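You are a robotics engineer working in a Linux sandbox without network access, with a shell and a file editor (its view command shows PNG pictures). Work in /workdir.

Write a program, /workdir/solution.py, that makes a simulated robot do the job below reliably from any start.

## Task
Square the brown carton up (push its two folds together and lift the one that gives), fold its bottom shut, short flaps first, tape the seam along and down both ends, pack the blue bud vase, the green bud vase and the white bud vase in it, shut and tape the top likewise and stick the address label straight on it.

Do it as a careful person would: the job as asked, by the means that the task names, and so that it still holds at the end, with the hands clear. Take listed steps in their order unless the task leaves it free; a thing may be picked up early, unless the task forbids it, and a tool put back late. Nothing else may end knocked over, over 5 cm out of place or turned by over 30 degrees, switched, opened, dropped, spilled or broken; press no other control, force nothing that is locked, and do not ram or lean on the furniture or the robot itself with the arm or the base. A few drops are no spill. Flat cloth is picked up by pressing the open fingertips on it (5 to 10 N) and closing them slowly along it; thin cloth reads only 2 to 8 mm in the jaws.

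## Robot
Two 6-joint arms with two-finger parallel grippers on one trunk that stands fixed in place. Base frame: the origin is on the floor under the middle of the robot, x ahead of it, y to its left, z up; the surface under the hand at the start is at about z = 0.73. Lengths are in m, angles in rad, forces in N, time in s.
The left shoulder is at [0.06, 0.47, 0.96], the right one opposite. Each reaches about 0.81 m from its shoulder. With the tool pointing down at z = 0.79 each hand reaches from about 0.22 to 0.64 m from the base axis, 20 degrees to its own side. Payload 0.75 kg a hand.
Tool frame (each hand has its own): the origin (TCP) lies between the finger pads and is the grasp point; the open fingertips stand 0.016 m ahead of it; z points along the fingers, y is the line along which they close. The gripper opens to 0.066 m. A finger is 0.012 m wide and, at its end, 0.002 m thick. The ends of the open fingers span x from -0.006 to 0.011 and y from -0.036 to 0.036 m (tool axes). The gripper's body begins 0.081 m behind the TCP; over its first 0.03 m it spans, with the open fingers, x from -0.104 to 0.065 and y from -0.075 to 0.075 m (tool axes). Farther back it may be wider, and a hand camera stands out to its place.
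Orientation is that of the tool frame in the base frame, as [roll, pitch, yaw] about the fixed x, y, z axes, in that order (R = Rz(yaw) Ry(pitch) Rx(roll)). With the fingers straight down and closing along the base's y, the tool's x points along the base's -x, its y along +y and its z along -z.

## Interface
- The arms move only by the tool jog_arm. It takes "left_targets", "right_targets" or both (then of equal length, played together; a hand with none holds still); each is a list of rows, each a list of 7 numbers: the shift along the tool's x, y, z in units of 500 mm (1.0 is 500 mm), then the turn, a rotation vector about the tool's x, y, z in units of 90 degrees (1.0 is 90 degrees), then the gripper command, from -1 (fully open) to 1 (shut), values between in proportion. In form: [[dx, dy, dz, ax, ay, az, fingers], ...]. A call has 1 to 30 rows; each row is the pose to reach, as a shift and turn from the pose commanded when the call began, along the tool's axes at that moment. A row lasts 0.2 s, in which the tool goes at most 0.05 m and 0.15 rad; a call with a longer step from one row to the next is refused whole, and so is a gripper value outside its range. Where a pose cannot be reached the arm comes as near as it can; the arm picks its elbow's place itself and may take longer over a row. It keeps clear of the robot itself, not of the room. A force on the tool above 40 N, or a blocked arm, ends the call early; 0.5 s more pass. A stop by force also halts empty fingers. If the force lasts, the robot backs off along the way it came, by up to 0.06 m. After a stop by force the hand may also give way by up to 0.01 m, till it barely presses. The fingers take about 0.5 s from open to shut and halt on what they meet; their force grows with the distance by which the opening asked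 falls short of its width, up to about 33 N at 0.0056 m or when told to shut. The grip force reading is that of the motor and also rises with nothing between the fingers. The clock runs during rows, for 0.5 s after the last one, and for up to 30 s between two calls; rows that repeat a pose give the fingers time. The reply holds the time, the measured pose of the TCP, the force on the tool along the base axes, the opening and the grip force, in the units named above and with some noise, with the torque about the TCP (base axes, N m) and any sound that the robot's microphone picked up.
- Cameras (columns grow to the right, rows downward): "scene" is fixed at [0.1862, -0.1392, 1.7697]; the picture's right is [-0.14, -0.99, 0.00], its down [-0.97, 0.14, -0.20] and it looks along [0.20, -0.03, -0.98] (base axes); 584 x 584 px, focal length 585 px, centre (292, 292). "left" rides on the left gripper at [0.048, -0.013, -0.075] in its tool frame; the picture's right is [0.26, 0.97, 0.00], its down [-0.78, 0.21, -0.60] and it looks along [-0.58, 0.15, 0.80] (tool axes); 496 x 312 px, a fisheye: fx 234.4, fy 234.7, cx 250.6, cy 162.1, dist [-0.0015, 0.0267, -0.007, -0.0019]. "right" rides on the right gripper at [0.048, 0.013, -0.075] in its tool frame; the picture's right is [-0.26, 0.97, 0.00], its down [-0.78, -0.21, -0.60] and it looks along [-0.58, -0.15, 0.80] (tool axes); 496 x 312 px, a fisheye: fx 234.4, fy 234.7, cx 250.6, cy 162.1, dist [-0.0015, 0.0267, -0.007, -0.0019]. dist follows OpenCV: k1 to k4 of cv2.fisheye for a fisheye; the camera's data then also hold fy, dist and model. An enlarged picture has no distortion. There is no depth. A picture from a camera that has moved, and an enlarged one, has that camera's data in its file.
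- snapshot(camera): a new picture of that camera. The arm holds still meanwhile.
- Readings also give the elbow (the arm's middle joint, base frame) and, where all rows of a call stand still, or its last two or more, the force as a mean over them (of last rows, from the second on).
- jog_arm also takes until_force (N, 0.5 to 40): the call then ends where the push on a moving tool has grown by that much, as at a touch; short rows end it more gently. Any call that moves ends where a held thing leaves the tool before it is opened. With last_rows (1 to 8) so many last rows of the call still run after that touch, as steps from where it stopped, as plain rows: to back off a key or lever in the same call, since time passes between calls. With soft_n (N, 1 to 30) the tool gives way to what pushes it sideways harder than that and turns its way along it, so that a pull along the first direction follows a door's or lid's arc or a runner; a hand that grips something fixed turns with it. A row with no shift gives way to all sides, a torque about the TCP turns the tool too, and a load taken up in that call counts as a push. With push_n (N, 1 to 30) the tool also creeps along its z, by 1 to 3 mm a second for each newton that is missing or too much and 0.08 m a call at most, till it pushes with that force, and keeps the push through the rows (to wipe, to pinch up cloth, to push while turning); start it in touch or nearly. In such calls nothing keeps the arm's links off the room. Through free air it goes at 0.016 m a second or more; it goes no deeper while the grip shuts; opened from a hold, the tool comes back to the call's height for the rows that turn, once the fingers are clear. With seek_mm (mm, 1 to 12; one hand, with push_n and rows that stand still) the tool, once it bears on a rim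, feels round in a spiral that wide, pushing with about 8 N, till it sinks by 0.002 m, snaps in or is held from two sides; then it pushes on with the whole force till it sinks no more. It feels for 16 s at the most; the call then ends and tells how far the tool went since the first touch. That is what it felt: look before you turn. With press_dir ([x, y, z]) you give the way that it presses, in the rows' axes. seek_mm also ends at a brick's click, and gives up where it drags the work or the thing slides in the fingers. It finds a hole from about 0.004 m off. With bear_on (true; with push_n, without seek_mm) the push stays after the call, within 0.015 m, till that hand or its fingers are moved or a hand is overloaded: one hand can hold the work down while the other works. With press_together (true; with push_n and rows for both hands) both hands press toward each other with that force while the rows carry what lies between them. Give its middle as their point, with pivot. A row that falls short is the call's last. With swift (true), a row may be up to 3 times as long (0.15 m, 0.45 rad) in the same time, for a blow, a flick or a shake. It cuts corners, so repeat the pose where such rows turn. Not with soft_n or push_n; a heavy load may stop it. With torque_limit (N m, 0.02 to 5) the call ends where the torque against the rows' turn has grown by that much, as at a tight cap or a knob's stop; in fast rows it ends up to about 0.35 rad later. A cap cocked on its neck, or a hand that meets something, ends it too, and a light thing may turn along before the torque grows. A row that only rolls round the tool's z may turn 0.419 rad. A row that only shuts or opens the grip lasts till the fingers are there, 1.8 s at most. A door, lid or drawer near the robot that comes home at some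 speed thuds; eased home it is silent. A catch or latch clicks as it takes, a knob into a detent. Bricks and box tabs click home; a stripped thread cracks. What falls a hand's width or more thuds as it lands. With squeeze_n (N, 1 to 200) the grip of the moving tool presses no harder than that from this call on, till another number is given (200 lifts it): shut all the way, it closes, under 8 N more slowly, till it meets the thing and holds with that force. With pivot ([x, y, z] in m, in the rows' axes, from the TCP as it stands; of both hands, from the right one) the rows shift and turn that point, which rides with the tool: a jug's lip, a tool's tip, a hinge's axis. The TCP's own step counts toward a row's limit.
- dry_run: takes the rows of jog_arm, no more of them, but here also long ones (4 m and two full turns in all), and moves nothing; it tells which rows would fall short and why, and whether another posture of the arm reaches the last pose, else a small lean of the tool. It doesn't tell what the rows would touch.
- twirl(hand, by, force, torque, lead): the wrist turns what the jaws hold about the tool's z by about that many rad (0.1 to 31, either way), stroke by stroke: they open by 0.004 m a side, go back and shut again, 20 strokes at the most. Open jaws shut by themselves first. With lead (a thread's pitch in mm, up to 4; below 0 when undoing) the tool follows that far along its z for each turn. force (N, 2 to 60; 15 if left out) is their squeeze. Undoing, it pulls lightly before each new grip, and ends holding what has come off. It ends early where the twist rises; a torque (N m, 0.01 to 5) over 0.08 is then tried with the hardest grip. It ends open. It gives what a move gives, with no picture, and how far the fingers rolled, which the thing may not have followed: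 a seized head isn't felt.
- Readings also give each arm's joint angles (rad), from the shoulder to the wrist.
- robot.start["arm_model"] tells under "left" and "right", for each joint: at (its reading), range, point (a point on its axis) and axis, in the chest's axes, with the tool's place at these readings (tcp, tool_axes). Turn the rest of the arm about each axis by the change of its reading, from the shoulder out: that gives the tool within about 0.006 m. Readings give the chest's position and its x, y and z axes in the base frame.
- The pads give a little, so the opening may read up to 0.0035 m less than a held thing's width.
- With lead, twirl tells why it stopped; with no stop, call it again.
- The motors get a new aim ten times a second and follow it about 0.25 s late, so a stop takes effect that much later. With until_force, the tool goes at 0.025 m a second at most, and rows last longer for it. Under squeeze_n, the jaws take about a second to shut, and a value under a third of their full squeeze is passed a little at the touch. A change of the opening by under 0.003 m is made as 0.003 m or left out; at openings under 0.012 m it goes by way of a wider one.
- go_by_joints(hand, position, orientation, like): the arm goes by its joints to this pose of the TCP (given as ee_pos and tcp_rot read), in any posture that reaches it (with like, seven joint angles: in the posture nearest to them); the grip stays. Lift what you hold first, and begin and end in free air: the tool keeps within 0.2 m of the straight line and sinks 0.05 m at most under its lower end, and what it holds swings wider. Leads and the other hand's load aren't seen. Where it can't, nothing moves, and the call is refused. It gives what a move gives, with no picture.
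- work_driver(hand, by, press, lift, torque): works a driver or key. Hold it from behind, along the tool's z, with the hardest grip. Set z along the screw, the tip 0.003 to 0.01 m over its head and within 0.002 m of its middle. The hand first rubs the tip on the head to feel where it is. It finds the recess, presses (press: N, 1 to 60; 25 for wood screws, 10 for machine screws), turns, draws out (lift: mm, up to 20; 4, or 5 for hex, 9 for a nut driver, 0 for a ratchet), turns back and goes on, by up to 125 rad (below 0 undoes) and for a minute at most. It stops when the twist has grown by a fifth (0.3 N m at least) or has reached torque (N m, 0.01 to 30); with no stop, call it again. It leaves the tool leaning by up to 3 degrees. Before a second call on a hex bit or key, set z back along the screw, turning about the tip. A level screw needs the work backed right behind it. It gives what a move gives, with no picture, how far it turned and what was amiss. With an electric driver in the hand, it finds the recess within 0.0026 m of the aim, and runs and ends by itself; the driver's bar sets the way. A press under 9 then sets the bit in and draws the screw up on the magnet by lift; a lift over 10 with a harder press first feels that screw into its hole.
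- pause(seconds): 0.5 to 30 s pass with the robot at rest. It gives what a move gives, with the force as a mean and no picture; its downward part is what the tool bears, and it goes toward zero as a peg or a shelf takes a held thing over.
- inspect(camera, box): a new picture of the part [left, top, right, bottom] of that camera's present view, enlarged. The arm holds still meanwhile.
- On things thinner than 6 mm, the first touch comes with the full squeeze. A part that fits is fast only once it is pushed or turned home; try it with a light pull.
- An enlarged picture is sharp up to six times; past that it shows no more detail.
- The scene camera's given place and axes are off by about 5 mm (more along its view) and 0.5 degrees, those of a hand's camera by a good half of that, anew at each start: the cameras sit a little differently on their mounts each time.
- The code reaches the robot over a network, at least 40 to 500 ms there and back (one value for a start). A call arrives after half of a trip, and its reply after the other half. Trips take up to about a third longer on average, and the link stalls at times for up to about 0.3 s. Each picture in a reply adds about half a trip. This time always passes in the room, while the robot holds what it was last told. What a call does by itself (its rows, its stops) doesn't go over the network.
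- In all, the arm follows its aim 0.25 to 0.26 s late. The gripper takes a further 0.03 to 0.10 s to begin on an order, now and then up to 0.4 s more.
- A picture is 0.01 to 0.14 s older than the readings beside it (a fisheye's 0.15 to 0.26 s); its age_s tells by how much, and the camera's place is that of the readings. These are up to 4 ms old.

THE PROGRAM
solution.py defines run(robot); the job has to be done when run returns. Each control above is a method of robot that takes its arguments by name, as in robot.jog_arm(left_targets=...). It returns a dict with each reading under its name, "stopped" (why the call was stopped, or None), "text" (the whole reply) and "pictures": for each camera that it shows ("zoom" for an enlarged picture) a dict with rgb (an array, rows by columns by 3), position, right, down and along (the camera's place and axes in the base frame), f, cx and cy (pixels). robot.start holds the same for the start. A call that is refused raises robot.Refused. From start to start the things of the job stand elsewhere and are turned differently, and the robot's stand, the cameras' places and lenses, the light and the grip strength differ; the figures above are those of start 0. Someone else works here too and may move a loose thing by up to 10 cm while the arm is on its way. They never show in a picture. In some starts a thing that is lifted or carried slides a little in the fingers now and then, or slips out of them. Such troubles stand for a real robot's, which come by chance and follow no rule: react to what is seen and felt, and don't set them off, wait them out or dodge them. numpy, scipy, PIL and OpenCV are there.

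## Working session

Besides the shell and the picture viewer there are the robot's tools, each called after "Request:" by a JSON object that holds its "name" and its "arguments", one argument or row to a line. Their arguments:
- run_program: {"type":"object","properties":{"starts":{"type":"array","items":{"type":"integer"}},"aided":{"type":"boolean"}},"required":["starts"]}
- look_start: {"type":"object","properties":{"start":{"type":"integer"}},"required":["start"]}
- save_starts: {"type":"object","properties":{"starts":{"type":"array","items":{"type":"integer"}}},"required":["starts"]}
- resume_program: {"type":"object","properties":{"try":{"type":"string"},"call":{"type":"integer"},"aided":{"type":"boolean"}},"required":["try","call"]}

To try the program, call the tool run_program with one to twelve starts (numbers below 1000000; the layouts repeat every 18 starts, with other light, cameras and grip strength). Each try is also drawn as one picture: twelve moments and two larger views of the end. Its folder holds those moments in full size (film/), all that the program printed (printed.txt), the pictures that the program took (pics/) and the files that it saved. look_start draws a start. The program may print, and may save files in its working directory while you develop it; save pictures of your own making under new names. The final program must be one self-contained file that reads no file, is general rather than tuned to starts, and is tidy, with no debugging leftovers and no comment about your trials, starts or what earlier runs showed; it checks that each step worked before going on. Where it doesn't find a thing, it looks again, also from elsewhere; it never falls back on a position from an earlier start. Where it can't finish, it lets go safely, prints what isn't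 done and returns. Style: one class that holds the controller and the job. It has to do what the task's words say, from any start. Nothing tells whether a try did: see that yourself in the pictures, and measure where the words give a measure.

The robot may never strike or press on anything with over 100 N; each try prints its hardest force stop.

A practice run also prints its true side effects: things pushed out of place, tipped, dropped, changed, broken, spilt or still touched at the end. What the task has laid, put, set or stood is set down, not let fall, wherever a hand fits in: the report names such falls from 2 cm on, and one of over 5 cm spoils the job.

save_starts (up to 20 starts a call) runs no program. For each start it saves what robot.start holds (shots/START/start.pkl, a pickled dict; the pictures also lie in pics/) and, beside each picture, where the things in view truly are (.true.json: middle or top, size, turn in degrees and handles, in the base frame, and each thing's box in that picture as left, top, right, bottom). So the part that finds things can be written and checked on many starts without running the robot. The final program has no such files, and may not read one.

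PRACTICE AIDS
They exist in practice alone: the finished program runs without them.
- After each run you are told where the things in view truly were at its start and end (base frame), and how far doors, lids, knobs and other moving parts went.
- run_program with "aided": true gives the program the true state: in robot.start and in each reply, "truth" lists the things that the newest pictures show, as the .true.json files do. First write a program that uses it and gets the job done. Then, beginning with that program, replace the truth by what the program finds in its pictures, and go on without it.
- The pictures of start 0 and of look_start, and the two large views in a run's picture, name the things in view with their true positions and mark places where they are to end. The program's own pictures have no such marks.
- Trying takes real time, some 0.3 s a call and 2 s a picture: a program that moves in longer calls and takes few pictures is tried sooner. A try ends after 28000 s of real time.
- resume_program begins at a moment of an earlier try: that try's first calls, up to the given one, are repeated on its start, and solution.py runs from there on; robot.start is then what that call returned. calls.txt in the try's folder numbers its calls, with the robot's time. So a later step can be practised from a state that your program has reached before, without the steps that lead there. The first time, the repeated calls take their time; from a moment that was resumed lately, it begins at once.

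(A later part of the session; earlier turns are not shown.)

```bash
cd /workdir/src; sed -n 292,325p 5_moves.py; cat 7_find.py 9_job.py
```

```text
    """The vase's frames in the carton's frame, from above the flaps down into its slot."""
    (x, y), heading, _, (dx, dy) = slot
    floor, turn = CARD - LONG_H, spin(2, (heading + skew) * DEG)
    lean = -np.sign(x) * np.interp(abs(x + dx), [0.02, 0.04], [4, 10]) * DEG
    return [pose([x + dx, y + dy, floor + up], spin(1, lean) @ turn) for up in (0.185, 0.105, 0.05, 0.009)] + [
        pose([x, y, floor + 0.0015], spin(1, -np.sign(x) * 4 * DEG) @ turn)]


def plan_relay(foot, pitch, pitches, board, edge, blocks):
    """A free spot on the board or the table where the left hand can set a vase down for the right one."""
    def margins(spot):
        yield 0.03 - 0.02 * abs(spot[0] - 0.36) - 0.02 * abs(spot[1])
        inside = -block_distance((board[0], BOARD_HALF + Z), spot)
        yield (inside - 0.012) if inside > 0 else min(-inside - 0.02, spot[0] - edge - 0.02)
        yield spare(spot + 0.02 * Z + VASE_POINTS, blocks) - 0.005
        yield best_hold('right', spot, pitches, blocks)[1]
        yield best_hold('left', spot, (pitch,), blocks)[1]

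    spots = grid(np.arange(0.3, 0.48, 0.015), np.arange(-0.12, 0.1, 0.015), [TABLE])
    spots[block_distance(board, spots + 0.005 * Z) < 0, 2] = BOARD_TOP
    return best_of(spots[np.argsort(norm(spots[:, :2] - [0.36, 0]))], margins)


# The label. Its frame lies in its middle, x toward the end that the left hand does not hold.

LABEL_PLACE = level(0, -0.032, LONG_H + CARD / 2, np.pi)
LABEL_OPENING = 0.022


def on_label(skew, pitch, lean, back=0.0, up=0.0):
    """The left hand on the label's end, while the rest leans on the other end. Askew, the hand turns in its pads' plane."""
    tip = spin(1, lean * DEG) @ (-0.068 * X) + spin(1, pitch * DEG) @ (-0.022 * X) + [LABEL_HALF[0] - back, 0, up]
    return tip_at(tip, tool(0, pitch, -90) @ spin(1, skew * DEG))

    # ------------------------------------------------------------ finding things

    def find_flat(self, guess=(0.42, -0.22, -np.pi / 2), reach=0.28):
        """Place of the flat carton, and the scene view that shows it."""
        self.scene = self.snapshot('scene')
        place, score = seek(self.true(self.scene), 'brown', flat_shape, guess, reach, np.arange(-90, 90, 4) * DEG, 0.006)
        view = self.zoom([*place[:2], TABLE], 0.24)
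        place, share, _ = refine(self.true(view), 'brown', flat_shape, place, [0.02, 0.02, 0.1])
        if score < 0.2 or share < 0.4:
            raise Trouble('the flat carton was not found')
        return place, view

    def measure_flat(self, count):
        """Finds the flat carton and calibrates the arms and cameras on it. Gives its place."""
        self.park()
        place, view = self.find_flat()
        for _ in range(3):
            views, first = [view], place
            for side in SIDES:
                views += self.tour(side, [*place[:2], TABLE], 0.34, count)
                self.park(side)
            place, view = self.find_flat(first, 0.14)
            if norm(place[:2] - first[:2]) < 0.003 and abs(place[2] - first[2]) < DEG:
                break
        else:
            raise Trouble('the flat carton does not keep still')
        traced = [(view, len(self.places), trace_flat(*self.true(view), place)) for view in views]
        self.sightings += [sighting for sighting in traced if sighting[2] is not None]
        if min(sum(view['camera'] == side for view, _, _ in self.sightings) for side in SIDES) < 3:
            raise Trouble('the hands did not see enough of the flat carton')
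        self.errors, self.places = calibrate(self.sightings, self.places + [place], self.errors)
        return self.places[-1]

    def search(self, what, side, centre, distance, fit):
        """Looks at a region with the scene camera and with a hand from one place after another, till the fit succeeds."""
        views = [self.zoom(centre, 0.25)]
        for view in self.tour(side, centre, distance, 4, (60, 72, 85)):
            views.append(view)
            found = fit(self.true(*views))
            if found is not None:
                return found
        raise Trouble(what + ' was not found')

    def ground(self, points):
        """Height of what a vase would stand on at these points."""
        over_board = block_distance(board_blocks(self.board)[0], points * [1, 1, 0] + BOARD_TOP * Z) < 0.001
        return np.where(over_board, BOARD_TOP, TABLE)

    def note_vase(self, colour, foot):
        self.vases[colour], self.blocks[colour] = foot, vase_blocks(foot)

    def find_vases(self, colours):
        """Finds the board and the vases that are still to be packed."""
        def fit(views):
            board, score = seek(views, 'wood', board_shape, [0.38, 0.08, 0], 0.22, np.arange(0, 180, 5) * DEG)
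            self.board, share, _ = refine(views, 'wood', board_shape, board, [0.02, 0.02, 0.1])
            feet = [seek_vase(views, colour, np.array([*board[:2], BOARD_TOP]), 0.2, self.ground) for colour in colours]
            return feet if score > 0.2 and share > 0.4 and all(foot is not None for foot in feet) else None

        for colour, foot in zip(colours, self.search('a vase', 'left', [0.38, 0.08, BOARD_TOP], 0.32, fit)):
            self.note_vase(colour, foot)
        self.blocks['board'] = board_blocks(self.board)

    def find_label(self):
        def fit(views):
            feeder, _ = seek(views, 'navy', feeder_shape, [0.55, 0.05, 0], 0.25, np.arange(-45, 45, 6) * DEG, 0.005)
            label, score = seek(views, 'paper', label_shape, feeder * [1, 1, 0], 0.045, np.arange(-60, 61, 4) * DEG, 0.003)
            label, share, _ = refine(views, 'paper', label_shape, label, [0.02, 0.02, 0.1], (0.006, 0.003))
            return label if score > 0.18 and share > 0.4 else None

        guess = (0.53, 0.06) if self.label is None else self.label[:2]
        self.label = self.search('the label', 'left', [*guess, LABEL_Z], 0.28, fit)
        self.blocks['feeder'] = feeder_blocks(self.label)

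    def find_gun(self):
        def fit(views):
            gun, score = seek(views, 'red', gun_shape, [0.56, -0.62, 0], 0.22, np.arange(-60, 61, 4) * DEG)
            gun, share, hits = refine(views, 'red', gun_shape, gun, [0.02, 0.02, 0.1])
            return gun if score > 0.2 and share > 0.4 and hits > 40 else None

        self.gun = self.search('the tape gun', 'right', [0.42, -0.58, GUN_Z], 0.36, fit)
        self.blocks['gun'] = gun_blocks(self.gun)

    def note_carton(self, solids, place):
        self.blocks['carton'] = carton_blocks(solids, level(*place[:2], TABLE, place[2]))

    def note_tube(self, tube):
        self.tube = np.array(tube)
        self.note_carton(tube_shape(self.tube, self.upright), self.tube)

    def find_tube(self):
        """Measures the opened carton as it lies, from the scene camera and the right hand."""
        guess, shape = self.tube, partial(tube_shape, shut=self.upright)
        self.park('left')
        views = [*self.tour('right', [*guess[:2], 0.79], 0.36, 2, (35, 50))]
        self.park('right')
        views.append(self.zoom([*guess[:2], 0.8], 0.3))
        fits = []
        for skew in np.array([90] if self.upright else [90, 65, 40, 15]) * DEG:
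            start = [*(guess[:2] + HALF_W * np.cos(skew) * toward(guess[2])[:2]), guess[2], skew]
            start, _ = seek(self.true(views[-1]), 'brown', shape, start, 0.12, np.arange(-40, 41, 4) * DEG, 0.005)
            fits.append(refine(self.true(*views), 'brown', shape, start, [0.02, 0.02, 0.1, 0.3], (0.02, 0.012, 0.006, 0.003)))
            if fits[-1][1] > 0.7:
                break
        tube, share, _ = max(fits, key=lambda fit: fit[1])
        self.note('tube', tube[:2], tube[2:] / DEG, share)  # dev
        if share < 0.4:
            raise Trouble('the lying carton was not found')
        self.note_tube(tube)

    def note_box(self, place, short, long):
        """Notes where the carton is expected to stand, square, with its short and long flaps at these angles."""
        self.box = np.array([*place[:3], np.pi / 2, *np.array([short, long, short, long]) * DEG])
        self.note_carton(box_shape(self.box, self.upright), self.box)

    def fit_box(self, views, guess, reaches=(0.015, 0.008, 0.004, 0.003)):
        spread = [0.02, 0.02, 0.1, 0.05] + [0.15] * 4
        return refine(views, 'brown', lambda p: box_shape(p, self.upright), guess, spread, reaches)[:2]

    def find_box(self):
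        """Measures the standing carton near where it is expected, from the scene camera and both hands."""
        self.park()
        centre = standing(self.box, self.upright)[:3, 3] + 0.03 * Z
        views = [self.zoom(centre, 0.25)]
        guess, _ = seek(self.true(*views), 'brown', lambda p: box_shape(p, self.upright), self.box, 0.12, np.arange(-40, 41, 4) * DEG)
        self.note_carton(box_shape(guess, self.upright), guess)
        for side in SIDES:
            views += self.tour(side, standing(guess, self.upright)[:3, 3], 0.36, 1, (40, 50, 60))
            self.park(side)
        box, share = self.fit_box(self.true(*views), guess)
        self.note('box', box[:2], box[2:] / DEG, share)  # dev
        if share < 0.5:
            raise Trouble('the standing carton was not found')
        self.box = box
        self.note_carton(box_shape(box, self.upright), box)

    def follow_box(self, angles=None):
        """Checks with the scene camera that the carton has shifted little, and gives its frame as it stands now."""
        self.box[4:] = self.box[4:] if angles is None else np.array(angles) * DEG
        view = self.true(self.zoom(standing(self.box, self.upright)[:3, 3], 0.22))
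        now, share = self.fit_box(view, self.box, (0.015, 0.008, 0.004))
        self.note('still', (now - self.box)[:2] * 1000, (now - self.box)[2:] / DEG, share)  # dev
        if share < 0.45 or norm(now[:2] - self.box[:2]) > 0.018 or abs(now[2] - self.box[2]) > 8 * DEG:
            raise Trouble('the carton has been moved')
        self.box[:3] = now[:3]
        return standing(self.box, self.upright)

    # ------------------------------------------------------------ the job

    def square(self):
        if self.flat is None:
            self.flat = self.measure_flat(3)
            self.note_carton(flat_shape(self.flat), self.flat)
        try:
            self.make_room()
            self.drag_flat()
            self.open_carton()
        finally:
            self.flat = None
        self.find_tube()
        if abs(self.tube[3] - np.pi / 2) > 9 * DEG:
            raise Trouble('the carton is not square')

    def stand(self):
        self.site = plan_work(self.obstacles(['carton']), self.edge)[0]
        self.note('site', self.site, np.array(list(work_margins(self.site, self.obstacles(['carton']), self.edge))))  # dev
        self.stand_carton(self.site)
        self.find_box()

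    def place_box(self):
        self.find_box()
        self.shove()

    def spread(self):
        self.place_box()
        if max(self.box[4 + FRONT], self.box[4 + BACK]) > -6 * DEG:
            self.spread_flaps()

    def shut_short(self):
        self.place_box()
        self.fold_short_flaps()
        self.find_box()
        if min(self.box[4 + NEAR], self.box[4 + FAR]) < 76 * DEG:
            raise Trouble('a short flap stands too high')

    def shut_and_tape(self):
        self.place_box()
        self.fold_long_flaps()
        self.take_gun()
        self.tape_seam()
        self.put_gun()
        if not self.tape_is_on():
            raise Trouble('the tape does not cover the seam and both ends')

    def turn(self):
        self.find_box()
        self.lay_down()
        self.find_tube()
        self.stand_carton(self.site)
        self.find_box()

    def pack(self, colour):
        self.place_box()
        self.find_vases(COLOURS[COLOURS.index(colour):])
        self.park()
        self.pack_vase(colour)

    def stick_label(self):
        self.place_box()
        self.find_label()
        skew, pitch = self.label_hold()
        self.note('hold', skew, pitch)  # dev
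        self.take_label(skew)
        self.lay_label(skew, pitch)
        self.park()

    def recover(self):
        """Takes the hands clear of the work and puts back what they hold."""
        for side in ('right', 'left'):
            now = self.goal(side)
            back = shifted(now, -0.04 * now[:3, 2] * (now[2, 2] > -0.77 and not self.load[side].name))
            for rise in (0.09, 0.05, 0.02) if now[2, 3] < 0.97 else ():
                try:
                    self.glide(0.015, **{side: [back, raised(back, rise)]})
                    break
                except Trouble:
                    continue
        for side in SIDES:
            if self.load[side].name == 'gun':
                self.put_gun()
            elif self.load[side].name in COLOURS:
                self.set_vase_down(side, self.vases[self.load[side].name])
        self.park()

    def attempt(self, name, step):
        """Does a step, and again after trouble. Tells whether it got done."""
        for _ in range(3):
            try:
                step()
                return True
            except Trouble as trouble:
                print(f'Trouble with {name}: {trouble}.')
                self.recover()
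        return False

    def steps(self):
        def shutting(end):
            return [(f'folding the short {end} flaps', self.shut_short), (f'shutting and taping the {end}', self.shut_and_tape)]

        return [('looking round', self.survey), ('squaring the carton', self.square), ('standing the carton', self.stand),
                ('spreading the bottom flaps', self.spread), *shutting('bottom'), ('turning the carton over', self.turn),
                ('spreading the top flaps', self.spread),
                *[(f'packing the {colour} vase', partial(self.pack, colour)) for colour in COLOURS],
                *shutting('top'), ('sticking the label on', self.stick_label)]

    def work(self, first=0):
        steps = self.steps()
        for k, (name, step) in list(enumerate(steps))[first:]:
            if not self.attempt(name, step):
                print('Not done: ' + ', '.join(name for name, _ in steps[k:]) + '.')
                return
        print('The carton is packed, taped and labelled.')
```

```bash
cd /workdir/src; sed -n 1,260p 8_stages.py
```

```text
    # ------------------------------------------------------------ squaring the carton

    def survey(self):
        self.flat = self.measure_flat(6)
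        self.find_vases(COLOURS)
        self.find_label()
        self.park('left')
        self.find_gun()
        self.note_carton(flat_shape(self.flat), self.flat)
        self.blocks.pop('unknown', None)
        self.edge = min(np.vstack(flat_shape(self.flat) + board_shape(self.board))[:, 0].min(), 0.295)

    def make_room(self):
        """Where the vases crowd the carton, slides their board a little to the left."""
        sides = [(toward(self.board[2] + k * np.pi / 2), BOARD_HALF[k % 2]) for k in range(4)]
        way, half = max(sides, key=lambda side: side[0][1])
        stand = self.obstacles(('carton', 'board', *COLOURS))
        slid = [(shifted(T, way * BOARD_SLIDE), size) for name in ('board', *COLOURS) for T, size in self.blocks[name]]
        margin = plan_squaring(self.flat, self.obstacles(['carton']))[1]
        if margin > 0.018 or spare(board_shape(self.board)[0] + way * BOARD_SLIDE, stand) < 0.005:
            return
        if plan_squaring(self.flat, stand + slid)[1] < margin + 0.003:
            return

        def pusher(travel, height):
            return tip_at([*self.board[:2], TABLE + height] + way * (travel - half), tool(bearing(way), 58), -0.001)

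        self.reach('right', [pusher(-0.02, 0.08), pusher(BOARD_SLIDE, 0)], WIDE)
        self.settle(0.015, right=pusher(-0.015, 0.03))
        self.settle(0.01, right=pusher(-0.01, 0.009))
        self.glide(0.005, right=[pusher(0, 0.009), (pusher(BOARD_SLIDE, 0.009), 2 * way)])
        self.glide(0.01, right=[pusher(BOARD_SLIDE - 0.01, 0.012), pusher(0, 0.1)])
        self.park('right')
        self.find_vases(COLOURS)
        self.park('left')

    def flat_is_at(self, place):
        view = self.true(self.zoom([*place[:2], TABLE], 0.24))
        now, share, _ = refine(view, 'brown', flat_shape, place, [0.02, 0.02, 0.1], (0.02, 0.01, 0.004))
        return share > 0.5 and norm(now[:2] - place[:2]) < 0.005 and abs(now[2] - place[2]) < 2 * DEG

    def drag_flat(self):
        """Slides the flat carton to where both hands have room to square it."""
        for _ in range(4):
            blocks = self.obstacles(['carton'])
            site, margin = plan_squaring(self.flat, blocks)
            if min(squaring_margins(self.flat, self.flat, blocks)) > min(margin - 0.004, 0.02):
                return
            self.reach('right', [dragging(self.flat, 0.07), dragging(site, 0)], WIDE)
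            self.settle(0.015, right=dragging(self.flat, 0.035))
            if self.flat_is_at(self.flat):
                self.settle(0.01, right=dragging(self.flat, 0.02))
                self.glide(0.004, right=[dragging(self.flat, 0.0095), (dragging(self.flat, 0.0095), -6 * Z)])
                self.glide(0.009, right=dragging_way(self.flat, site))
                self.glide(0.01, right=[dragging(site, 0.0095), dragging(site, 0.06)])
            self.blocks['carton'] += carton_blocks(flat_shape(site), level(*site[:2], TABLE, site[2]))
            before = self.flat  # dev
            self.flat = self.measure_flat(3)
            self.note('dragged', before * [1000, 1000, 1 / DEG], site * [1000, 1000, 1 / DEG], (self.flat - site) * [1000, 1000, 1 / DEG], margin)  # dev
            self.note_carton(flat_shape(self.flat), self.flat)
        raise Trouble('the flat carton could not be brought within reach')

    def open_carton(self):
        """Pushes the two folds together, lifts the right one and bends the carton past square, since it springs back."""
        G, blocks = floor_frame(self.flat), self.obstacles(['carton'])
        roll = max((-90, 90), key=lambda each: backstop_leeway(G, each, blocks))
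        left, right = G, G

        def hands(stop, lift):
            return dict(left=left @ backstop(roll, *stop), right=right @ lifter(*lift))

        def arc(*span):
            return dict(left=carry(left, [holding(roll, a) for a in np.linspace(*span)]),
                        right=carry(right, [(raising(a), raising_push(a)) for a in np.linspace(*span)]))

        def tips():
            return tip_of(self.at('left'), 0.002), tip_of(self.at('right'), 0.002, -WIDE / 2)

        self.reach('left', [G @ backstop(roll, -0.112, 0.1), G @ backstop(roll, -0.1, 0)], 0)
        self.reach('right', [G @ T for T in [lifter(0.242, 0.1)] + OPENING_POSES], WIDE)
        self.settle(0.015, **hands((-0.112, 0.04), (0.242, 0.04)))
        if not self.flat_is_at(self.flat):
            raise Trouble('the flat carton has been moved')
        self.settle(0.015, **hands((-0.112, 0.015), (0.242, 0.015)))
        self.glide(0.005, **hands((-0.112, -0.004), (0.242, -0.004)))
        left, right = (level(*G[:2, 3], tip[2], self.flat[2]) for tip in tips())
        self.settle(0.01, **hands((-0.115, 0.03), (0.255, 0.03)))
        self.settle(0.005, **hands((-0.113, 0.015), (0.25, 0.02)))
        self.settle(0.004, **hands((-0.109, 0.0035), (0.24, 0.0105)))
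        self.glide(0.004, **hands((-0.1015, 0.002), (0.2285, 0.0095)))
        self.note('touch', apply(inverse(left), tips()[0]), apply(inverse(right), tips()[1]))  # dev
        self.glide(0.004, **arc(2, 2, 1))
        self.glide(0.006, **arc(4, 36, 9))
        self.note('36', apply(inverse(left), tips()[0]), apply(inverse(right), tips()[1]), norm(np.subtract(*tips())))  # dev
        if abs(norm(np.subtract(*tips())) - 0.315) > 0.009:
            self.glide(0.006, **arc(32, 2, 6))
            self.glide(0.01, **hands((-0.112, 0.004), (0.242, 0.01)))
            self.glide(**hands((-0.112, 0.1), (0.242, 0.1)))
            raise Trouble('the fold did not give')
        self.glide(0.01, **arc(42, 90, 11))
        self.glide(right=carry(right, [(T, raising_push(90)) for T in (raising(90, 87), bending(90))]))
        self.glide(0.02, left=[left @ backstop(roll, *spot) for spot in ((-0.113, 0.035, 46), (-0.13, 0.11, 50), (-0.26, 0.17))])
        self.glide(0.01, right=carry(right, [(bending(a), raising_push(a)) for a in range(95, 136, 5)]))
        self.wait(25)
        self.glide(0.01, right=[(right @ bending(a), -Z * (a - 85) / 6) for a in range(130, 89, -5)] + [right @ bending(90, 0.05)])
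        self.note_tube([*G[:2, 3], self.flat[2], np.pi / 2])

    def stand_carton(self, site):
        """Takes the lying carton by the upper flap on the robot's side and stands it on its other end."""
        ways = [standing_way(self.tube, standing(site, self.upright), roll) for roll in (-90, 90)]
        way = max(ways, key=lambda each: leeway('right', filled(each), 0, FIXTURES))
        self.reach('right', way, WIDE)
        self.settle(right=way[1])
        self.glide(0.012, right=way[2:4])
        self.fingers('right', 0)
        self.note('pinch', self.opening['right'], [leeway('right', filled(each), 0, FIXTURES) for each in ways])  # dev
        self.glide(0.02, right=way[4:7])
        self.fingers('right', 0.033)
        self.glide(right=way[7])
        self.note_box(site, 0, 0)

    # ------------------------------------------------------------ shutting the flaps

    def bring(self, waypoints, opening=0):
        """Brings both hands to the start of their ways in the carton's frame, coming from above. Gives that frame."""
        frame = standing(self.box, self.upright)
        for side, way in waypoints.items():
            self.reach(side, carry(frame, [raised(way[0], 0.06)] + way), opening)
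        self.settle(0.02, **{side: carry(frame, [raised(way[0], 0.03)]) for side, way in waypoints.items()})
        frame = self.follow_box()
        self.settle(0.01, **{side: carry(frame, [split(way[0])[0]]) for side, way in waypoints.items()})
        return frame

    def both(self, frame, step, waypoint, *spans):
        """Glides both hands through a waypoint function's values for each of the arguments in spans."""
        self.glide(step, **{side: carry(frame, [waypoint(side, *np.atleast_1d(each)) for each in spans]) for side in SIDES})

    def lift_off(self, *sides, height=0.07):
        self.glide(**{side: shifted(self.goal(side), height * Z) for side in sides or SIDES})

    def spread_flaps(self):
        """Bends the long flaps outward, since the short ones cannot pass them where they lean in."""
        leans = {'left': self.box[4 + BACK] / DEG, 'right': self.box[4 + FRONT] / DEG}
        frame = self.bring({side: [spreading(side, leans[side] + 18), spreading(side, -28)] for side in SIDES}, STRADDLE)
        self.glide(0.006, **{side: carry(frame, [spreading(side, leans[side])]) for side in SIDES})
        self.both(frame, 0.006, spreading, -14, -28)
        self.rep('spread')  # dev
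        self.wait(6)
        self.both(frame, 0.008, spreading, -14, 9)
        self.lift_off()
        self.note_box(self.box, 0, -7)

    def tuck(self, frame, flap):
        """Bends a short flap far down with one finger; the other one, outside the wall, keeps the carton from sliding."""
        self.glide(grips={'right': 0.052}, right=carry(frame, [tucking(flap, 0.07, -0.055, 0, 0.052)]))
        self.settle(0.01, right=carry(frame, [tucking(flap, 0.067, -0.035, 0, 0.052)]))
        self.glide(0.006, right=carry(frame, [tucking(flap, 0.066, 0, 3, 0.052), tucking(flap, 0.066, 0.008, 5, 0.052)]))
        self.glide(0.005, {'right': 0.04}, right=carry(frame, [tucking(flap, 0.066, 0.033, 7, 0.04)]))
        self.rep('tuck')  # dev
        self.wait(20)
        self.glide(0.006, {'right': 0.06}, right=carry(frame, [tucking(flap, 0.054, 0.012, 2, 0.06)]))
        self.glide(0.015, right=carry(frame, [tucking(flap, 0.054, -0.055, 0, 0.06)]))

    def fold_short_flaps(self):
        """Folds both short flaps in together, then bends each far down, so that it springs back only to level."""
        frame = self.bring({side: WORK_POSES[side][side == 'left'] for side in SIDES})
        self.both(frame, 0.008, folding_short, *np.linspace(0, 103, 12))
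        self.rep('short')  # dev
        self.wait(4)
        self.glide(0.01, right=carry(frame, [folding_short('right', a)[0] for a in (85, 70, 55, 40)]))
        self.tuck(frame, FAR)
        self.glide(0.01, left=carry(frame, [folding_short('left', a)[0] for a in (85, 70, 55, 40)]))
        self.glide(left=shifted(self.goal('left'), frame[:3, :3] @ [0.1, -0.03, 0.05]))
        self.tuck(self.follow_box([70, self.box[4 + FRONT] / DEG, 86, self.box[4 + BACK] / DEG]), NEAR)
        self.lift_off('right')
        self.note_box(self.box, 88, -5)

    def fold_long_flaps(self):
        """Folds both long flaps in together and leaves the left hand holding them down."""
        start = min(self.box[4 + FRONT], self.box[4 + BACK], 0) / DEG
        frame = self.bring({side: [folding_long(side, start, 0.015), folding_long(side, 90)] for side in SIDES})
        self.both(frame, 0.008, folding_long, *np.linspace(start, 90, 11))
        self.rep('long')  # dev
        self.wait(6)
        self.glide(left=carry(frame, [holding_down(0, 0, 8), holding_down(0, -10, 8)]))
        self.glide(0.004, {'left': TWO_TIPS}, left=carry(frame, [holding_down(TWO_TIPS, -10, 8)]))
        self.glide(left=carry(frame, [holding_down(TWO_TIPS, 0, 10)]))
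        self.rep('two')  # dev
        self.glide(left=carry(frame, [holding_down(TWO_TIPS, 0, 18)]), right=carry(frame, [folding_long('right', 90)[0]]))
        self.glide(right=shifted(self.goal('right'), frame[:3, :3] @ [0, 0.05, 0.07]))
        self.rep('held')  # dev
        self.note_box(self.box, 90, 90)

    # ------------------------------------------------------------ taping

    def hold_gun(self, grasp):
        self.hold('right', 'gun', 0.4, [-0.11, 0.04, 0], GUN_POINTS, grasp)

    @property
    def grasp(self):
        return self.load['right'].grasp

    def gun_way(self, place, grasp):
        """Postures from above the lying gun down to its handle. The hand may come a little askew, for its wrist's sake."""
        ways = []
        for skew in np.array([0, 4, -4, 8, -8]) * DEG:
            T = level(*place[:2], GUN_Z, place[2]) @ grasp
            T[:3, :3] = spin(2, skew) @ T[:3, :3]
            qs = easiest('right', [raised(T, height) for height in (0.12, 0.08, 0.04, 0)])
            ways += [] if qs is None else [(min(ease(qs), 0.1) - 0.2 * abs(skew), qs)]
        if not ways:
            raise Trouble('the tape gun is out of reach')
        return max(ways, key=lambda way: way[0])[1]

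    def take_gun(self):
        for _ in range(3):
            self.find_gun()
            qs = self.gun_way(self.gun, GUN_GRASP)
            self.travel('right', qs[0], GUN_OPENING)
            self.note('gun q', qs[0], qs[-1], ease(qs))  # dev
            self.settle(0.02, right=forward('right', qs[2]))
            gun, share, hits = refine(self.true(self.snapshot('right')), 'red', gun_shape, self.gun, [0.005, 0.005, 0.03], (0.008, 0.004))
            self.note('gun near', (gun - self.gun) * [1000, 1000, 1 / DEG], share, hits)  # dev
            if share > 0.5 and hits > 8:
                break
            self.glide(right=forward('right', qs[0]))
        else:
            raise Trouble('the tape gun does not keep still')
        self.settle(0.01, right=forward('right', qs[3]))
        self.fingers('right', 0)
        self.note('handle', self.opening['right'])  # dev
        self.hold_gun(GUN_GRASP)
        self.glide(0.012, right=forward('right', qs[0]))
        self.measure_grasp()

    def put_gun(self):
        qs = self.gun_way(self.gun, self.grasp)
        high, _, near, down = forward('right', qs)
        self.travel('right', qs[0])
        self.settle(0.02, right=near)
        self.glide(0.005, right=down)
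        self.let_go('right', GUN_OPENING)
        self.glide(right=high)
        self.blocks['gun'] = gun_blocks(self.gun)

    def measure_grasp(self):
        """Finds with the hand's camera how the gun sits in the fingers."""
        view, hand, within = self.true(self.snapshot('right')), self.at('right'), inverse(self.grasp)
        slip, share, _ = refine(view, 'red', lambda p: placed(hand @ twist(p) @ within, GUN_RED), np.zeros(6),
                                [0.01, 0.002, 0.01, 0.02, 0.2, 0.02], (0.02, 0.012, 0.006, 0.003))
        self.note('slip', slip[:3] * 1000, slip[3:] / DEG, share)  # dev
        if share < 0.5 or not 0.017 < self.opening['right'] < 0.028:
            raise Trouble('the tape gun is not in the fingers as it should be')
        self.hold_gun(self.grasp @ inverse(twist(slip)))

    def run_gun(self, step, *spots):
        """Leads the roller through spots: x, height and the handle's angle, then the push along the seam and down."""
        frame, self.heard = standing(self.box, self.upright), []
        waypoints = [(gun_at(*spot[:3]) @ self.grasp, np.array([spot[3], 0, -spot[4]]) if spot[3:] else NO_PUSH) for spot in spots]
        self.glide(step, right=carry(frame, waypoints))
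```

```bash
cd /workdir/src; sed -n 261,500p 8_stages.py
```

```text
        self.note('gun', np.array(spots[-1]), (inverse(frame) @ self.at('right') @ inverse(self.grasp))[:3, 3] - LONG_H * Z, self.heard)  # dev
        return ' '.join(self.heard)

    def start_tape(self):
        """Presses the tape's end on the far wall, till the roll is heard to unwind, and takes the roller over the edge."""
        clear, touch = -ROLLER_OUT - 0.009, -ROLLER_OUT
        self.run_gun(0.02, (clear - 0.015, 0, 108), (clear - 0.005, -0.03, 108))
        for height, force in ((-0.029, 6), (-0.025, 7), (-0.021, 9)):
            if 'rip' in self.run_gun(0.005, (clear, height, 108), (touch, height, 108), (touch, height, 108, force, 3)):
                break
        else:
            raise Trouble('the tape did not stick to the wall')
        self.run_gun(0.005, (clear, height, 108), (clear, -0.008, 108), (touch, -0.008, 108), (touch, -0.008, 108, 6, 3))
        self.run_gun(0.005, (clear, -0.008, 108))
        self.run_gun(0.008, (clear, ROLLER_UP + 0.011, 100), (-0.09, ROLLER_UP + 0.011, 88), (-0.09, ROLLER_UP + 0.003, 85))

    def roll_tape(self, height, stretch):
        """Rolls lightly along the top and presses at each place, which also tells how high the top is. Gives that height."""
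        for x, degrees in stretch:
            if 'snap' in self.run_gun(0.008, (x, height, degrees, 2, 3), (x, height, degrees, 0, 6)):
                raise Trouble('the tape has torn')
            roller = inverse(standing(self.box, self.upright)) @ self.at('right') @ inverse(self.grasp)
            height = np.clip(roller[2, 3] - LONG_H + 0.0005, ROLLER_UP - 0.009, ROLLER_UP + 0.009)
            self.run_gun(0.008, (x, height, degrees, 2, 3))
        return height

    def end_tape(self, height):
        """Takes the roller over the near edge, rolls the tape down the wall and tears it off."""
        clear, touch = ROLLER_OUT + 0.008, ROLLER_OUT
        self.run_gun(0.006, (0.095, height, 55, 2, 3), (0.1, height + 0.008, 50), (clear, height + 0.002, 40), (clear, -0.011, 32))
        for force in (8, 11, 14):
            if 'rip' in self.run_gun(0.006, (touch, -0.011, 32), (touch, -0.011, 32, -force, 3)):
                break
        self.run_gun(0.005, (touch, -0.034, 30, -force, 5), (touch, -0.034, 30, -force - 2, 4))
        self.run_gun(0.012, (clear, -0.036, 30), (0.19, 0.0365, 45))

    def tape_is_on(self):
        """Looks at the seam and at both end walls, to see whether the tape stands out from the card all along them."""
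        frame = standing(self.box, self.upright)

        def taped(view, spots):
            view = self.true(view)[0]
            middle, *sides = (np.log(colours_at(view, apply(frame, spots + y * Y))) for y in (0.012, -0.04, 0.04))
            return np.mean(np.minimum(*(norm(middle - side) for side in sides)) > 0.1) > 0.85

        self.park()
        found = [taped(self.zoom(frame[:3, 3], 0.16), grid(np.linspace(-0.092, 0.092, 30), [0], [LONG_H]))]
        for side in SIDES:
            leg = grid([-SIGN[side] * (HALF_L + CARD)], [0], LONG_H - np.linspace(0.008, 0.03, 8))
            views = self.tour(side, apply(frame, leg[4]), 0.2, 2, (55, 70, 85, 100), -SIGN[side] * frame[:3, 0])
            found.append(any(taped(view, leg) for view in views))
            self.park(side)
        self.note('tape', found)  # dev
        return all(found)

    def tape_seam(self):
        """Runs the gun up the far wall, along the seam and down the near wall, while the left hand holds the carton."""
        frame = standing(self.box, self.upright)
        self.reach('right', [frame @ T @ self.grasp for T in TAPE_WAY])
        self.measure_grasp()
        self.start_tape(); self.measure_grasp()
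        height = self.roll_tape(ROLLER_UP - 0.001, [(-0.09, 85), (-0.05, 85), (-0.01, 85)])
        self.measure_grasp()
        self.glide(left=carry(frame, [holding_down(TWO_TIPS, 0, 0, gap=0.02)]))
        self.glide(0.01, {'left': 0.02}, left=carry(frame, [holding_down(0.02, 0, 0, -0.057, 0.02)]))
        self.glide(0.008, left=carry(frame, [holding_down(0.02, 0, force, -0.057) for force in (0, 14)]))
        self.rep('aside')  # dev
        height = self.roll_tape(height, [(0.022, 82), (0.054, 70), (0.083, 59)])
        self.measure_grasp()
        self.end_tape(height)
        self.glide(left=carry(frame, [holding_down(0.02, 0, 0, -0.057, 0.02), holding_down(0.02, 0, 0, -0.15, 0.08)]))
        self.glide(right=carry(frame, [gun_at(0.12, 0.06, 70, 0.03) @ self.grasp]))
        self.measure_grasp()

    # ------------------------------------------------------------ moving the standing carton

    def clamp(self, y, z, site):
        """Clamps the carton by its end walls and slides it to a site. Gives its frame there."""
        frame = self.bring({side: [clamping(side, y, z, 0.014), clamping(side, y, z)] for side in SIDES})
        self.both(frame, 0.004, clamping, (y, z), (y, z, 0, CLAMP))
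        frames = [standing(place, self.upright) for place in np.linspace(self.box[:3], site, 6)]
        self.glide(0.008, **{side: [carry(each, [clamping(side, y, z, 0, CLAMP)])[0] for each in frames] for side in SIDES})
        self.box[:3] = site
        self.note_carton(box_shape(self.box, self.upright), self.box)
        return frames[-1]

    def shove(self):
        """Brings the carton back to its site where it has strayed from it."""
        if norm(self.box[:2] - self.site[:2]) > 0.012 or abs(self.box[2] - self.site[2]) > 5 * DEG:
            z = 0.005 if self.upright else -0.022
            self.both(self.clamp(0, z, self.site), 0.012, clamping, (0, z), (0, z, 0.02), (0, z + 0.1, 0.025))
            self.find_box()

    def lay_down(self):
        """Lifts the carton by two spots near its front wall, so that it turns between the fingertips onto its back wall."""
        frame = self.clamp(0.043, -0.005, self.site)
        self.both(frame, 0.005, clamping, (0.03, 0.028, 0, CLAMP), (0.005, 0.044, 0, CLAMP))
        self.wait(1)
        self.both(frame, 0.005, clamping, (-0.005, 0.035, 0, CLAMP), (-0.027, 0, 0, CLAMP))
        self.both(frame, 0.008, clamping, (-0.027, 0), (-0.027, 0, 0.02), (-0.02, 0.08, 0.025))
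        self.upright = True
        self.note_tube([*apply(frame, -0.032 * Y)[:2], self.site[2] - np.pi, np.pi / 2])

    # ------------------------------------------------------------ packing

    def look_at_vase(self, side, colour):
        """Measures a vase with the camera of the hand that is about to take it."""
        foot = seek_vase(self.true(self.snapshot(side)), colour, self.vases[colour], 0.02, self.ground, 0.002)
        if foot is None:
            raise Trouble(f'the {colour} vase has been moved')
        self.note('vase', colour, (foot - self.vases[colour]) * 1000)  # dev
        self.note_vase(colour, foot)

    def take_vase(self, side, colour, heading, pitch):
        def hand(back):
            return vase_frame(self.vases[colour], heading) @ on_neck(pitch, back)

        self.reach(side, [hand(0.06), hand(0)], NECK_OPENING)
        self.look_at_vase(side, colour)
        self.settle(0.012, **{side: hand(0.027)})
        self.look_at_vase(side, colour)
        self.settle(0.006, **{side: [hand(0.018), hand(0)]})
        self.fingers(side, 0, 20)
        self.note('neck', self.opening[side])  # dev
        self.hold(side, colour, 0.1, 0.03 * Z, VASE_POINTS, on_neck(pitch))
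        self.glide(0.01, **{side: raised(hand(0), 0.035)})
        self.check_vase(side)

    def check_vase(self, side):
        if not 0.016 < self.opening[side] < 0.026:
            raise Trouble('a vase is not in the fingers')

    def set_vase_down(self, side, foot):
        colour, grasp = self.load[side].name, self.load[side].grasp
        pitch = -np.arcsin(grasp[2, 2]) / DEG
        down = vase_frame(foot, best_hold(side, foot, (pitch,), self.obstacles())[0][0]) @ grasp
        self.reach(side, [raised(down, 0.035), down])
        self.check_vase(side)
        self.settle(0.01, **{side: raised(down, 0.012)})
        self.glide(0.004, **{side: raised(down, -0.002)})
        self.let_go(side, NECK_OPENING)
        self.lift_off(side)
        self.note_vase(colour, foot)

    def relay(self, colour, pitches):
        """Has the left hand bring a vase within the right one's reach."""
        foot, blocks = self.vases[colour], self.obstacles([colour])
        (heading, pitch), _ = best_hold('left', foot, (80, 70, 60), blocks)
        spot, margin = plan_relay(foot, pitch, pitches, self.blocks['board'][0], self.edge, blocks)
        self.note('relay', spot, margin)  # dev
        if margin < 0:
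            raise Trouble(f'there is no room to hand the {colour} vase on')
        self.take_vase('left', colour, heading, pitch)
        self.set_vase_down('left', spot)
        self.park('left')

    def pack_vase(self, colour):
        slot = SLOTS[COLOURS.index(colour)]
        (heading, pitch), margin = best_hold('right', self.vases[colour], slot[2], self.obstacles([colour]))
        if margin < 0.01:
            self.relay(colour, slot[2])
            (heading, pitch), _ = best_hold('right', self.vases[colour], slot[2], self.obstacles([colour]))
        self.take_vase('right', colour, heading, pitch)

        def way(skew):
            return [standing(self.box, True) @ T @ on_neck(pitch) for T in packing_way(slot, skew)]

        skew = max((0, -5, 5, -10, 10), key=lambda each: min(ease(easiest('right', way(each))), 0.15) - 0.002 * abs(each))
        self.reach('right', way(skew))
        self.check_vase('right')
        self.follow_box()
        self.settle(0.012, right=way(skew)[1:3])
        self.glide(0.005, right=way(skew)[3:])
        self.rep('down')  # dev
        self.let_go('right', 0.036)
        self.glide(0.01, right=[raised(way(skew)[-1], 0.02), shifted(way(skew)[2], -0.01 * standing(self.box, True)[:3, 0] * np.sign(slot[0][0]))])
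        self.lift_off('right', height=0.08)

    # ------------------------------------------------------------ the label

    def label_hold(self):
        """The skew with which the left hand takes the label and the pitch with which it lays it on."""
        def margins(hold):
            yield 0.02 - 0.0001 * sum(hold) + 0.0036
            yield leeway('left', carry(level(*self.label[:2], LABEL_Z, self.label[2]), peeling_way(hold[0])), LABEL_OPENING,
                         self.obstacles(['feeder']) + [TABLE_BLOCK])
            yield leeway('left', carry(standing(self.box, True) @ LABEL_PLACE, sticking_way(*hold)), 0, self.obstacles(['carton']))

        return best_of(itertools.product((0, 15, 30, 45), (36, 48)), margins)[0]

    def take_label(self, skew):
        way = [level(*self.label[:2], LABEL_Z, self.label[2]) @ T for T in peeling_way(skew)]
        self.reach('left', way, LABEL_OPENING)
        self.settle(0.01, left=way[1])
        self.glide(0.002, {'left': 0}, left=way[2])
        self.fingers('left', 0)
        self.rep('shut')  # dev
        self.glide(0.006, left=way[3:])
        self.hold('left', 'label', 0, 0 * Z, held_label_shape([LABEL_HALF[0], 0, 0, 35 * DEG, 0])[0], on_label(skew, 28, 35))

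    def lay_label(self, skew, pitch):
        """Holds the label over its place, corrects by what the cameras see, lays it down and has the right hand press it."""
        place = standing(self.box, True) @ LABEL_PLACE
        self.reach('left', [place @ T for T in sticking_way(skew, pitch)])
        place = aim = self.follow_box() @ LABEL_PLACE
        self.settle(0.01, left=aim @ on_label(skew, pitch, pitch + 7, 0, 0.01))
        end = apply(place, LABEL_HALF * X)
        views = self.true(self.zoom(end, 0.12), *self.tour('right', end, 0.2, 1, (50, 65), unit(place[:3, 0] + Z)))
        guess = [*end[:2], bearing(place[:3, 0]), (pitch + 7) * DEG, end[2] + 0.01]
        found, share, _ = refine(views, 'paper', held_label_shape, guess, [0.01, 0.01, 0.1, 0.1, 0.003], (0.015, 0.008, 0.004, 0.003))
        self.note('label', (found - guess) * [1000, 1000, 1 / DEG, 1 / DEG, 1000], share)  # dev
        if share < 0.4:
            raise Trouble('the label is not in the fingers')
        aim = level(*end, guess[2]) @ inverse(level(*found[:2], end[2], found[2])) @ aim
        self.reach('right', carry(place, [pressing(0.034, 0, 0.05), pressing(-0.04, 0)]), 0)
        way = [aim @ T for T in sticking_way(skew, pitch)]
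        self.settle(0.004, left=raised(way[1], 0.01))
        self.glide(0.004, left=way[1:5])
        self.press(place, [(0.036, 0), (0.01, 0)])
        self.glide(0.01, right=carry(place, [pressing(0.01, 0, 0.006), pressing(0.01, 0), pressing(0.01, 0, 0, 7)]))
        self.let_go('left', 0.008)
        self.glide(0.004, left=way[5])
        self.glide(left=raised(shifted(way[5], -0.04 * way[5][:3, 2]), 0.04))
        self.glide(0.01, right=carry(place, [pressing(0.01, 0), pressing(0.01, 0, 0.03)]))
        self.park('left')
        self.press(place, itertools.product((-0.024, -0.043, 0, 0.022, 0.043), (0, -0.021, 0.021)))
        self.lift_off('right')

    def press(self, frame, spots):
        for x, y in spots:
            self.glide(0.012, right=carry(frame, [pressing(x, y, 0.012), pressing(x, y), pressing(x, y, 0, 7), pressing(x, y, 0, 7),
                                                  pressing(x, y), pressing(x, y, 0.012)]))
```

```bash
cd /workdir/src; cat dev.py x/all.py t25.py t_util.py mk.sh main.py; cat ../dev/lg.sh
```

```text
# ================================================================ development only
import pickle, time, traceback, builtins
LOG = open('log.txt', 'w', buffering=1)
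def print(*a, loud=False):
    builtins.print(*a, file=LOG)
    if loud or globals().get('LOUD'): builtins.print(*a)
np.set_printoptions(precision=3, suppress=True, linewidth=200)


def true_box(things):
    A, B = [], []
    side = {'left': (-0.10175, 0, 0.0445), 'right': (0.10175, 0, 0.0445), 'front': (0, 0.06675, 0.048), 'back': (0, -0.06675, 0.048)}
    for t in things:
        w = t['name'].split()
        if w[:2] != ['brown', 'carton'] or w[-1] == 'inside': continue
        x, y, h = side['front' if len(w) == 2 else w[2]]
        if w[-1] == 'flap': A.append([x, y, h if w[3] == 'top' else -h]); B.append(t['pivot'])
        else: A.append([x, y, 0]); B.append(t['centre'])
    if len(A) < 3: return None
    A, B = np.array(A), np.array(B); R = Rotation.align_vectors(B - B.mean(0), A - A.mean(0))[0].as_matrix()
    return pose(B.mean(0) - R @ A.mean(0), R)


def true_gun(things, guess):
    g = [t for t in things if t['name'] == 'red tape gun']
    if not g: return None
    g = g[0]
    def T(v): return pose(guess[:3, 3] + v[:3], Rotation.from_rotvec(v[3:]).as_matrix() @ guess[:3, :3])
    def f(v):
        G = T(v); x = G[:3, 0]
        r = [G[:3] @ [-0.1415, 0.051, 0, 1] - g['centre'], G[:3] @ [-0.2345, 0.0335, 0, 1] - g['handles'][0], [0.1 * (np.arccos(G[2, 2]) - g['tilt'] * DEG)], 0.002 * v[3:], [0.1 * (x[1] * np.cos(g['yaw'] * DEG) - x[0] * np.sin(g['yaw'] * DEG))]]
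        r.append([0.5 * (np.abs(G[2, :3]) @ [0.307, 0.125, 0.058] - g['foot_top_z'][1] + g['foot_top_z'][0])])
        return np.concatenate(r)
    return T(min((least_squares(f, np.r_[0, 0, 0, guess[:3, 1] * a]) for a in (0.01, 0.3, -0.3)), key=lambda r: r.cost).x)


class Spy:
    """Passes calls on to the robot and keeps the last reply, the truth and the time."""
    def __init__(self, robot):
        self.inner, self.start, self.Refused = robot, robot.start, robot.Refused
        self.things, self.known, self.time, self.calls, self.last = [], {}, 0, 0, robot.start
    def __getattr__(self, name):
        def call(**k):
            try: r = getattr(self.inner, name)(**k)
            except self.Refused as e:
                print('   refused', name, str(e)[:120]); raise
            self.calls += 1; self.time = r.get('time', self.time)
            if 'left_ee_pos' in r: self.last = r
            if r.get('truth'):
                self.things = r['truth']
                for t in r['truth']: self.known[t['name']] = t
            extra = [l[:150] for l in r['text'].split('\n') if l and not l.startswith(('left', 'right', 'time', 'chest', 'stops so far', 'heard: rip'))]
            if extra and name in ('jog_arm', 'go_by_joints'): print('   >>', self.calls, extra)
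            return r
        return call


class Dev(Packer):
    def __init__(self, robot, state=None):
        self.shots = []; self.tag = ''; self.log = []
        super().__init__(Spy(robot))
        if state:
            d = pickle.load(open('/workdir/runs/' + state + '.pkl', 'rb')); self.robot.calls = d.pop('calls'); self.robot.known = d.pop('known')
            d['order'] = {s: Order(*o) for s, o in d['order'].items()}
            d['load'] = {s: Load(*o) for s, o in d['load'].items()}
            self.__dict__.update(d)
            if self.leads['left'][1, 1] > 0.011: self.leads = {side: np.zeros((2, 6)) for side in SIDES}
            if 'STOOD' in globals(): self.__dict__.update(STOOD)
    def developed(self, picture, camera):
        v = super().developed(picture, camera)
        self.shots.append(dict({k: x for k, x in v.items() if k != 'maps'}, call=self.robot.calls, truth=self.robot.things, tag=self.tag, errors=self.errors.copy(), white=np.median(self.whites[camera], axis=0) if self.whites[camera] else np.ones(3), qs=dict(self.q)))
        return v
    def play(self, orders, *a, **k):
        super().play(orders, *a, **k); self.jot(orders, 'jog')
    def send_by_joints(self, side, order):
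        r = super().send_by_joints(side, order); self.jot([side], 'joints'); return r
    def jot(self, sides, how):
        r = self.robot.last
        self.log += [(s, how, self.q[s].copy(), tuple(self.order[s]), np.r_[r[s + '_force'], r[s + '_wrist_torque']], self.tag, self.load[s].mass) for s in sides]
    def mark(self, name):
        self.wait(0.5)
        d = {k: v for k, v in self.__dict__.items() if k not in ('robot', 'shots', 'sightings', 'log')}
        d['order'] = {s: tuple(o) for s, o in self.order.items()}; d['load'] = {s: tuple(o) for s, o in self.load.items()}; d['calls'] = self.robot.calls; d['known'] = self.robot.known
        d['sightings'] = [({k: x for k, x in v.items() if k not in ('maps', 'rgb')}, k, e) for v, k, e in self.sightings]
        pickle.dump(d, open(name + '.pkl', 'wb')); print('MARK', name, 'call', self.robot.calls, 't', self.robot.time)
    def note(self, *what): print('  ', *what)
    def attempt(self, name, step):
        self.tag = name; self.count = getattr(self, 'count', -1) + 1; self.mark('m%d' % self.count); print('STEP', self.count, name)
        try: return super().attempt(name, step)
        finally:
            self.see('after'); self.vrep()
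            if self.box is not None and 'label' in name: self.lab('label')
    def recover(self):
        print('TROUBLE', self.count, 'call', self.robot.calls, traceback.format_exc().strip().split('\n')[-1][-90:], loud=True); print(traceback.format_exc()[-900:]); self.rep(); self.see('trouble', half=0.4)
        print('  things', [(t['name'], t['centre'], t.get('tilt')) for t in self.robot.things if 'carton' not in t['name']])
        return super().recover()
    def save(self):
        pickle.dump(dict(shots=self.shots, errors=self.errors, known=self.robot.known, log=self.log), open('shots.pkl', 'wb'))
    def flaps(self):
        return ' '.join(''.join(w[0] for w in t['name'].split()[2:]) + '=%.1f' % t['now'] for t in sorted(self.robot.things, key=lambda t: t['name']) if 'now' in t)
    def grasp_from_truth(self):
        G0 = self.at('right') @ inverse(self.grasp); G = true_gun(self.robot.things, G0); B = true_box(self.robot.things)
        if G is None or B is None: return print('   gun unseen')
        G = shifted(G, standing(self.box, self.upright)[:3, 3] - B[:3, 3]) if not hasattr(self, 'gauge') else shifted(G, self.gauge)
        D = inverse(G0) @ G
        print('    gun slip', np.round(rotation_vector(D[:3, :3]) / DEG, 1), np.round(D[:3, 3] * 1000), 'roller', apply(inverse(standing(self.box, self.upright)), G[:3, 3]) - LONG_H * Z, self.opening['right'], len(self.heard), self.heard[-1:])
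        return G
    def lab(self, tag):
        self.zoom(standing(self.box, True)[:3, 3] + 0.05 * Z, 0.12); B = true_box(self.robot.things)
        for t in self.robot.things:
            if t['name'] == 'address label' and B is not None:
                B = B @ pose(0 * Z, spin(2, np.pi * (B[:3, 0] @ toward(self.box[2]) < 0)))
                print('   ', tag, np.round(1000 * (apply(inverse(B), t['centre']) - (LONG_H + CARD / 2) * Z), 1), 'yaw %.1f' % ((t['yaw'] - bearing(B[:3, 0]) / DEG) % 180 - 90), t['tilt'], t['foot_top_z'], 'box', B[:2, 3], round(bearing(B[:3, 0]) / DEG, 1))
    def vrep(self):
        B = true_box(self.robot.things)
        if B is not None and self.box is not None:
            if B[2, 2] < 0: return
            B = B @ pose(0 * Z, spin(2, np.pi * (B[:3, 0] @ toward(self.box[2]) < 0)))
            print('    vases', *[(np.round(1000 * (apply(inverse(B), t['centre']) + (LONG_H - CARD / 2 - 0.035) * Z)).astype(int).tolist(), t['tilt']) for t in self.robot.things if t['name'] == 'bud vase'])
    def rep(self, tag=''):
        r = self.robot.last
        print(' ', tag, *[f"{s[0]} {tip_of(self.at(s))} e{np.round((self.at(s) - self.goal(s))[:3, 3] * 1000).astype(int)} F{np.round(r[s + '_force']).astype(int)}" for s in SIDES])
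    def see(self, tag='', at=(0.39, -0.2, 0.82), half=0.22):
        self.tag = tag; self.zoom(np.array(at), half); B = true_box(self.robot.things)
        print(f' [{self.robot.time:.0f}] {tag}:', self.flaps(), '' if B is None else f'box {B[:3, 3]} yaw {bearing(B[:3, 0]) / DEG:.1f} z {B[:3, 2].round(2)}')
        return B


def run(robot):
    job = Dev(robot, globals().get('STATE'))
    t0 = time.time()
    try: experiment(job)
    except Exception: print(traceback.format_exc()[-600:], loud=True)
    finally: job.save(); print('end', job.robot.time, 'calls', job.robot.calls, 'real %.0f' % (time.time() - t0), 'step', getattr(job, 'count', None), loud=True)


def experiment(J):
    J.work()
from t_util import *
D=pickle.load(open('/workdir/runs/093_start3009/shots.pkl','rb'))
n=0
for s,how,q,o,F,tag,m in D['log']:
    if tag.startswith('squar'):
        n+=1
        if 62<n<92:
            aim,sense,push,sent=o; qs=follow(s,aim,[sent])[0]
            print(n,s[0],how,forward(s,q)[:3,3],(1000*(q-aim)).round().astype(int),(1000*(qs-aim)).round().astype(int),sense.round(1)[:3],F[:3].round())
import sys,pickle,time,glob,json
sys.path.insert(0,'/workdir/dev')
from lay import things
sys.path.insert(0,'/workdir/src')
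from lib import *
np.set_printoptions(precision=3,suppress=True,linewidth=200)
def prep(p,white=None):
    p=dict(p); 
    for k in('position','right','down','along'): p[k]=np.array(p[k])
    p['maps']=tint_maps(p['rgb'],table_colour(p) if white is None else white); return p
def draw(view,solids_list,crop=None):
    im=np.ascontiguousarray(view['rgb'][:,:,::-1])
    for solids in solids_list:
        for u in outline(view,solids,0.008)[1]: cv2.circle(im,(int(u[0]),int(u[1])),1,(255,0,255),-1)
    return im
def tile(ims,cols,w,out='/workdir/view/a.png'):
    ims=[cv2.resize(i,(w,int(w*i.shape[0]/i.shape[1])),interpolation=cv2.INTER_AREA) for i in ims]; rows=[]
    for k in range(0,len(ims),cols):
        r=ims[k:k+cols]; h=max(i.shape[0] for i in r); row=np.zeros((h,w*cols,3),np.uint8)
        for j,i in enumerate(r): row[:i.shape[0],j*w:(j+1)*w]=i
        rows.append(row)
    cv2.imwrite(out,np.vstack(rows))
STARTS=list(range(18))+list(range(1001,1021))
def shots(run):
    D=pickle.load(open(f'/workdir/runs/{run}/shots.pkl','rb')); out=[]
    for v in D['shots']:
        v=dict(v); v['maps']=tint_maps(v['rgb'],v['white']); v['raw']=v; out.append(corrected(v,D['errors']))
    return out,D
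def state(path): return pickle.load(open(f'/workdir/runs/{path}.pkl','rb'))
def obst(d,without=()): return [b for n,bs in d['blocks'].items() if n not in without for b in bs]+FIXTURES
#!/bin/bash
# mk.sh [dev file]: builds solution.py (final when no argument)
cd /workdir/src; cat [0-9]_*.py > lib.py
if [ -n "$1" ]; then cat lib.py dev.py "$1" > ../solution.py; else cat lib.py main.py | grep -v '# dev$' > ../solution.py; fi
python3 -m py_compile ../solution.py

def run(robot):
    Packer(robot).work()
#!/bin/bash
# lg.sh run [grep -v pattern]: compact log
grep -v -E "^ +(File|~|\^|self\.|return|try:|step\(|raise|for |Traceback)|^Traceback|^$|^   gun \[|${2:-zzzz}" /workdir/runs/$1/log.txt | cut -c1-${W:-210}
```

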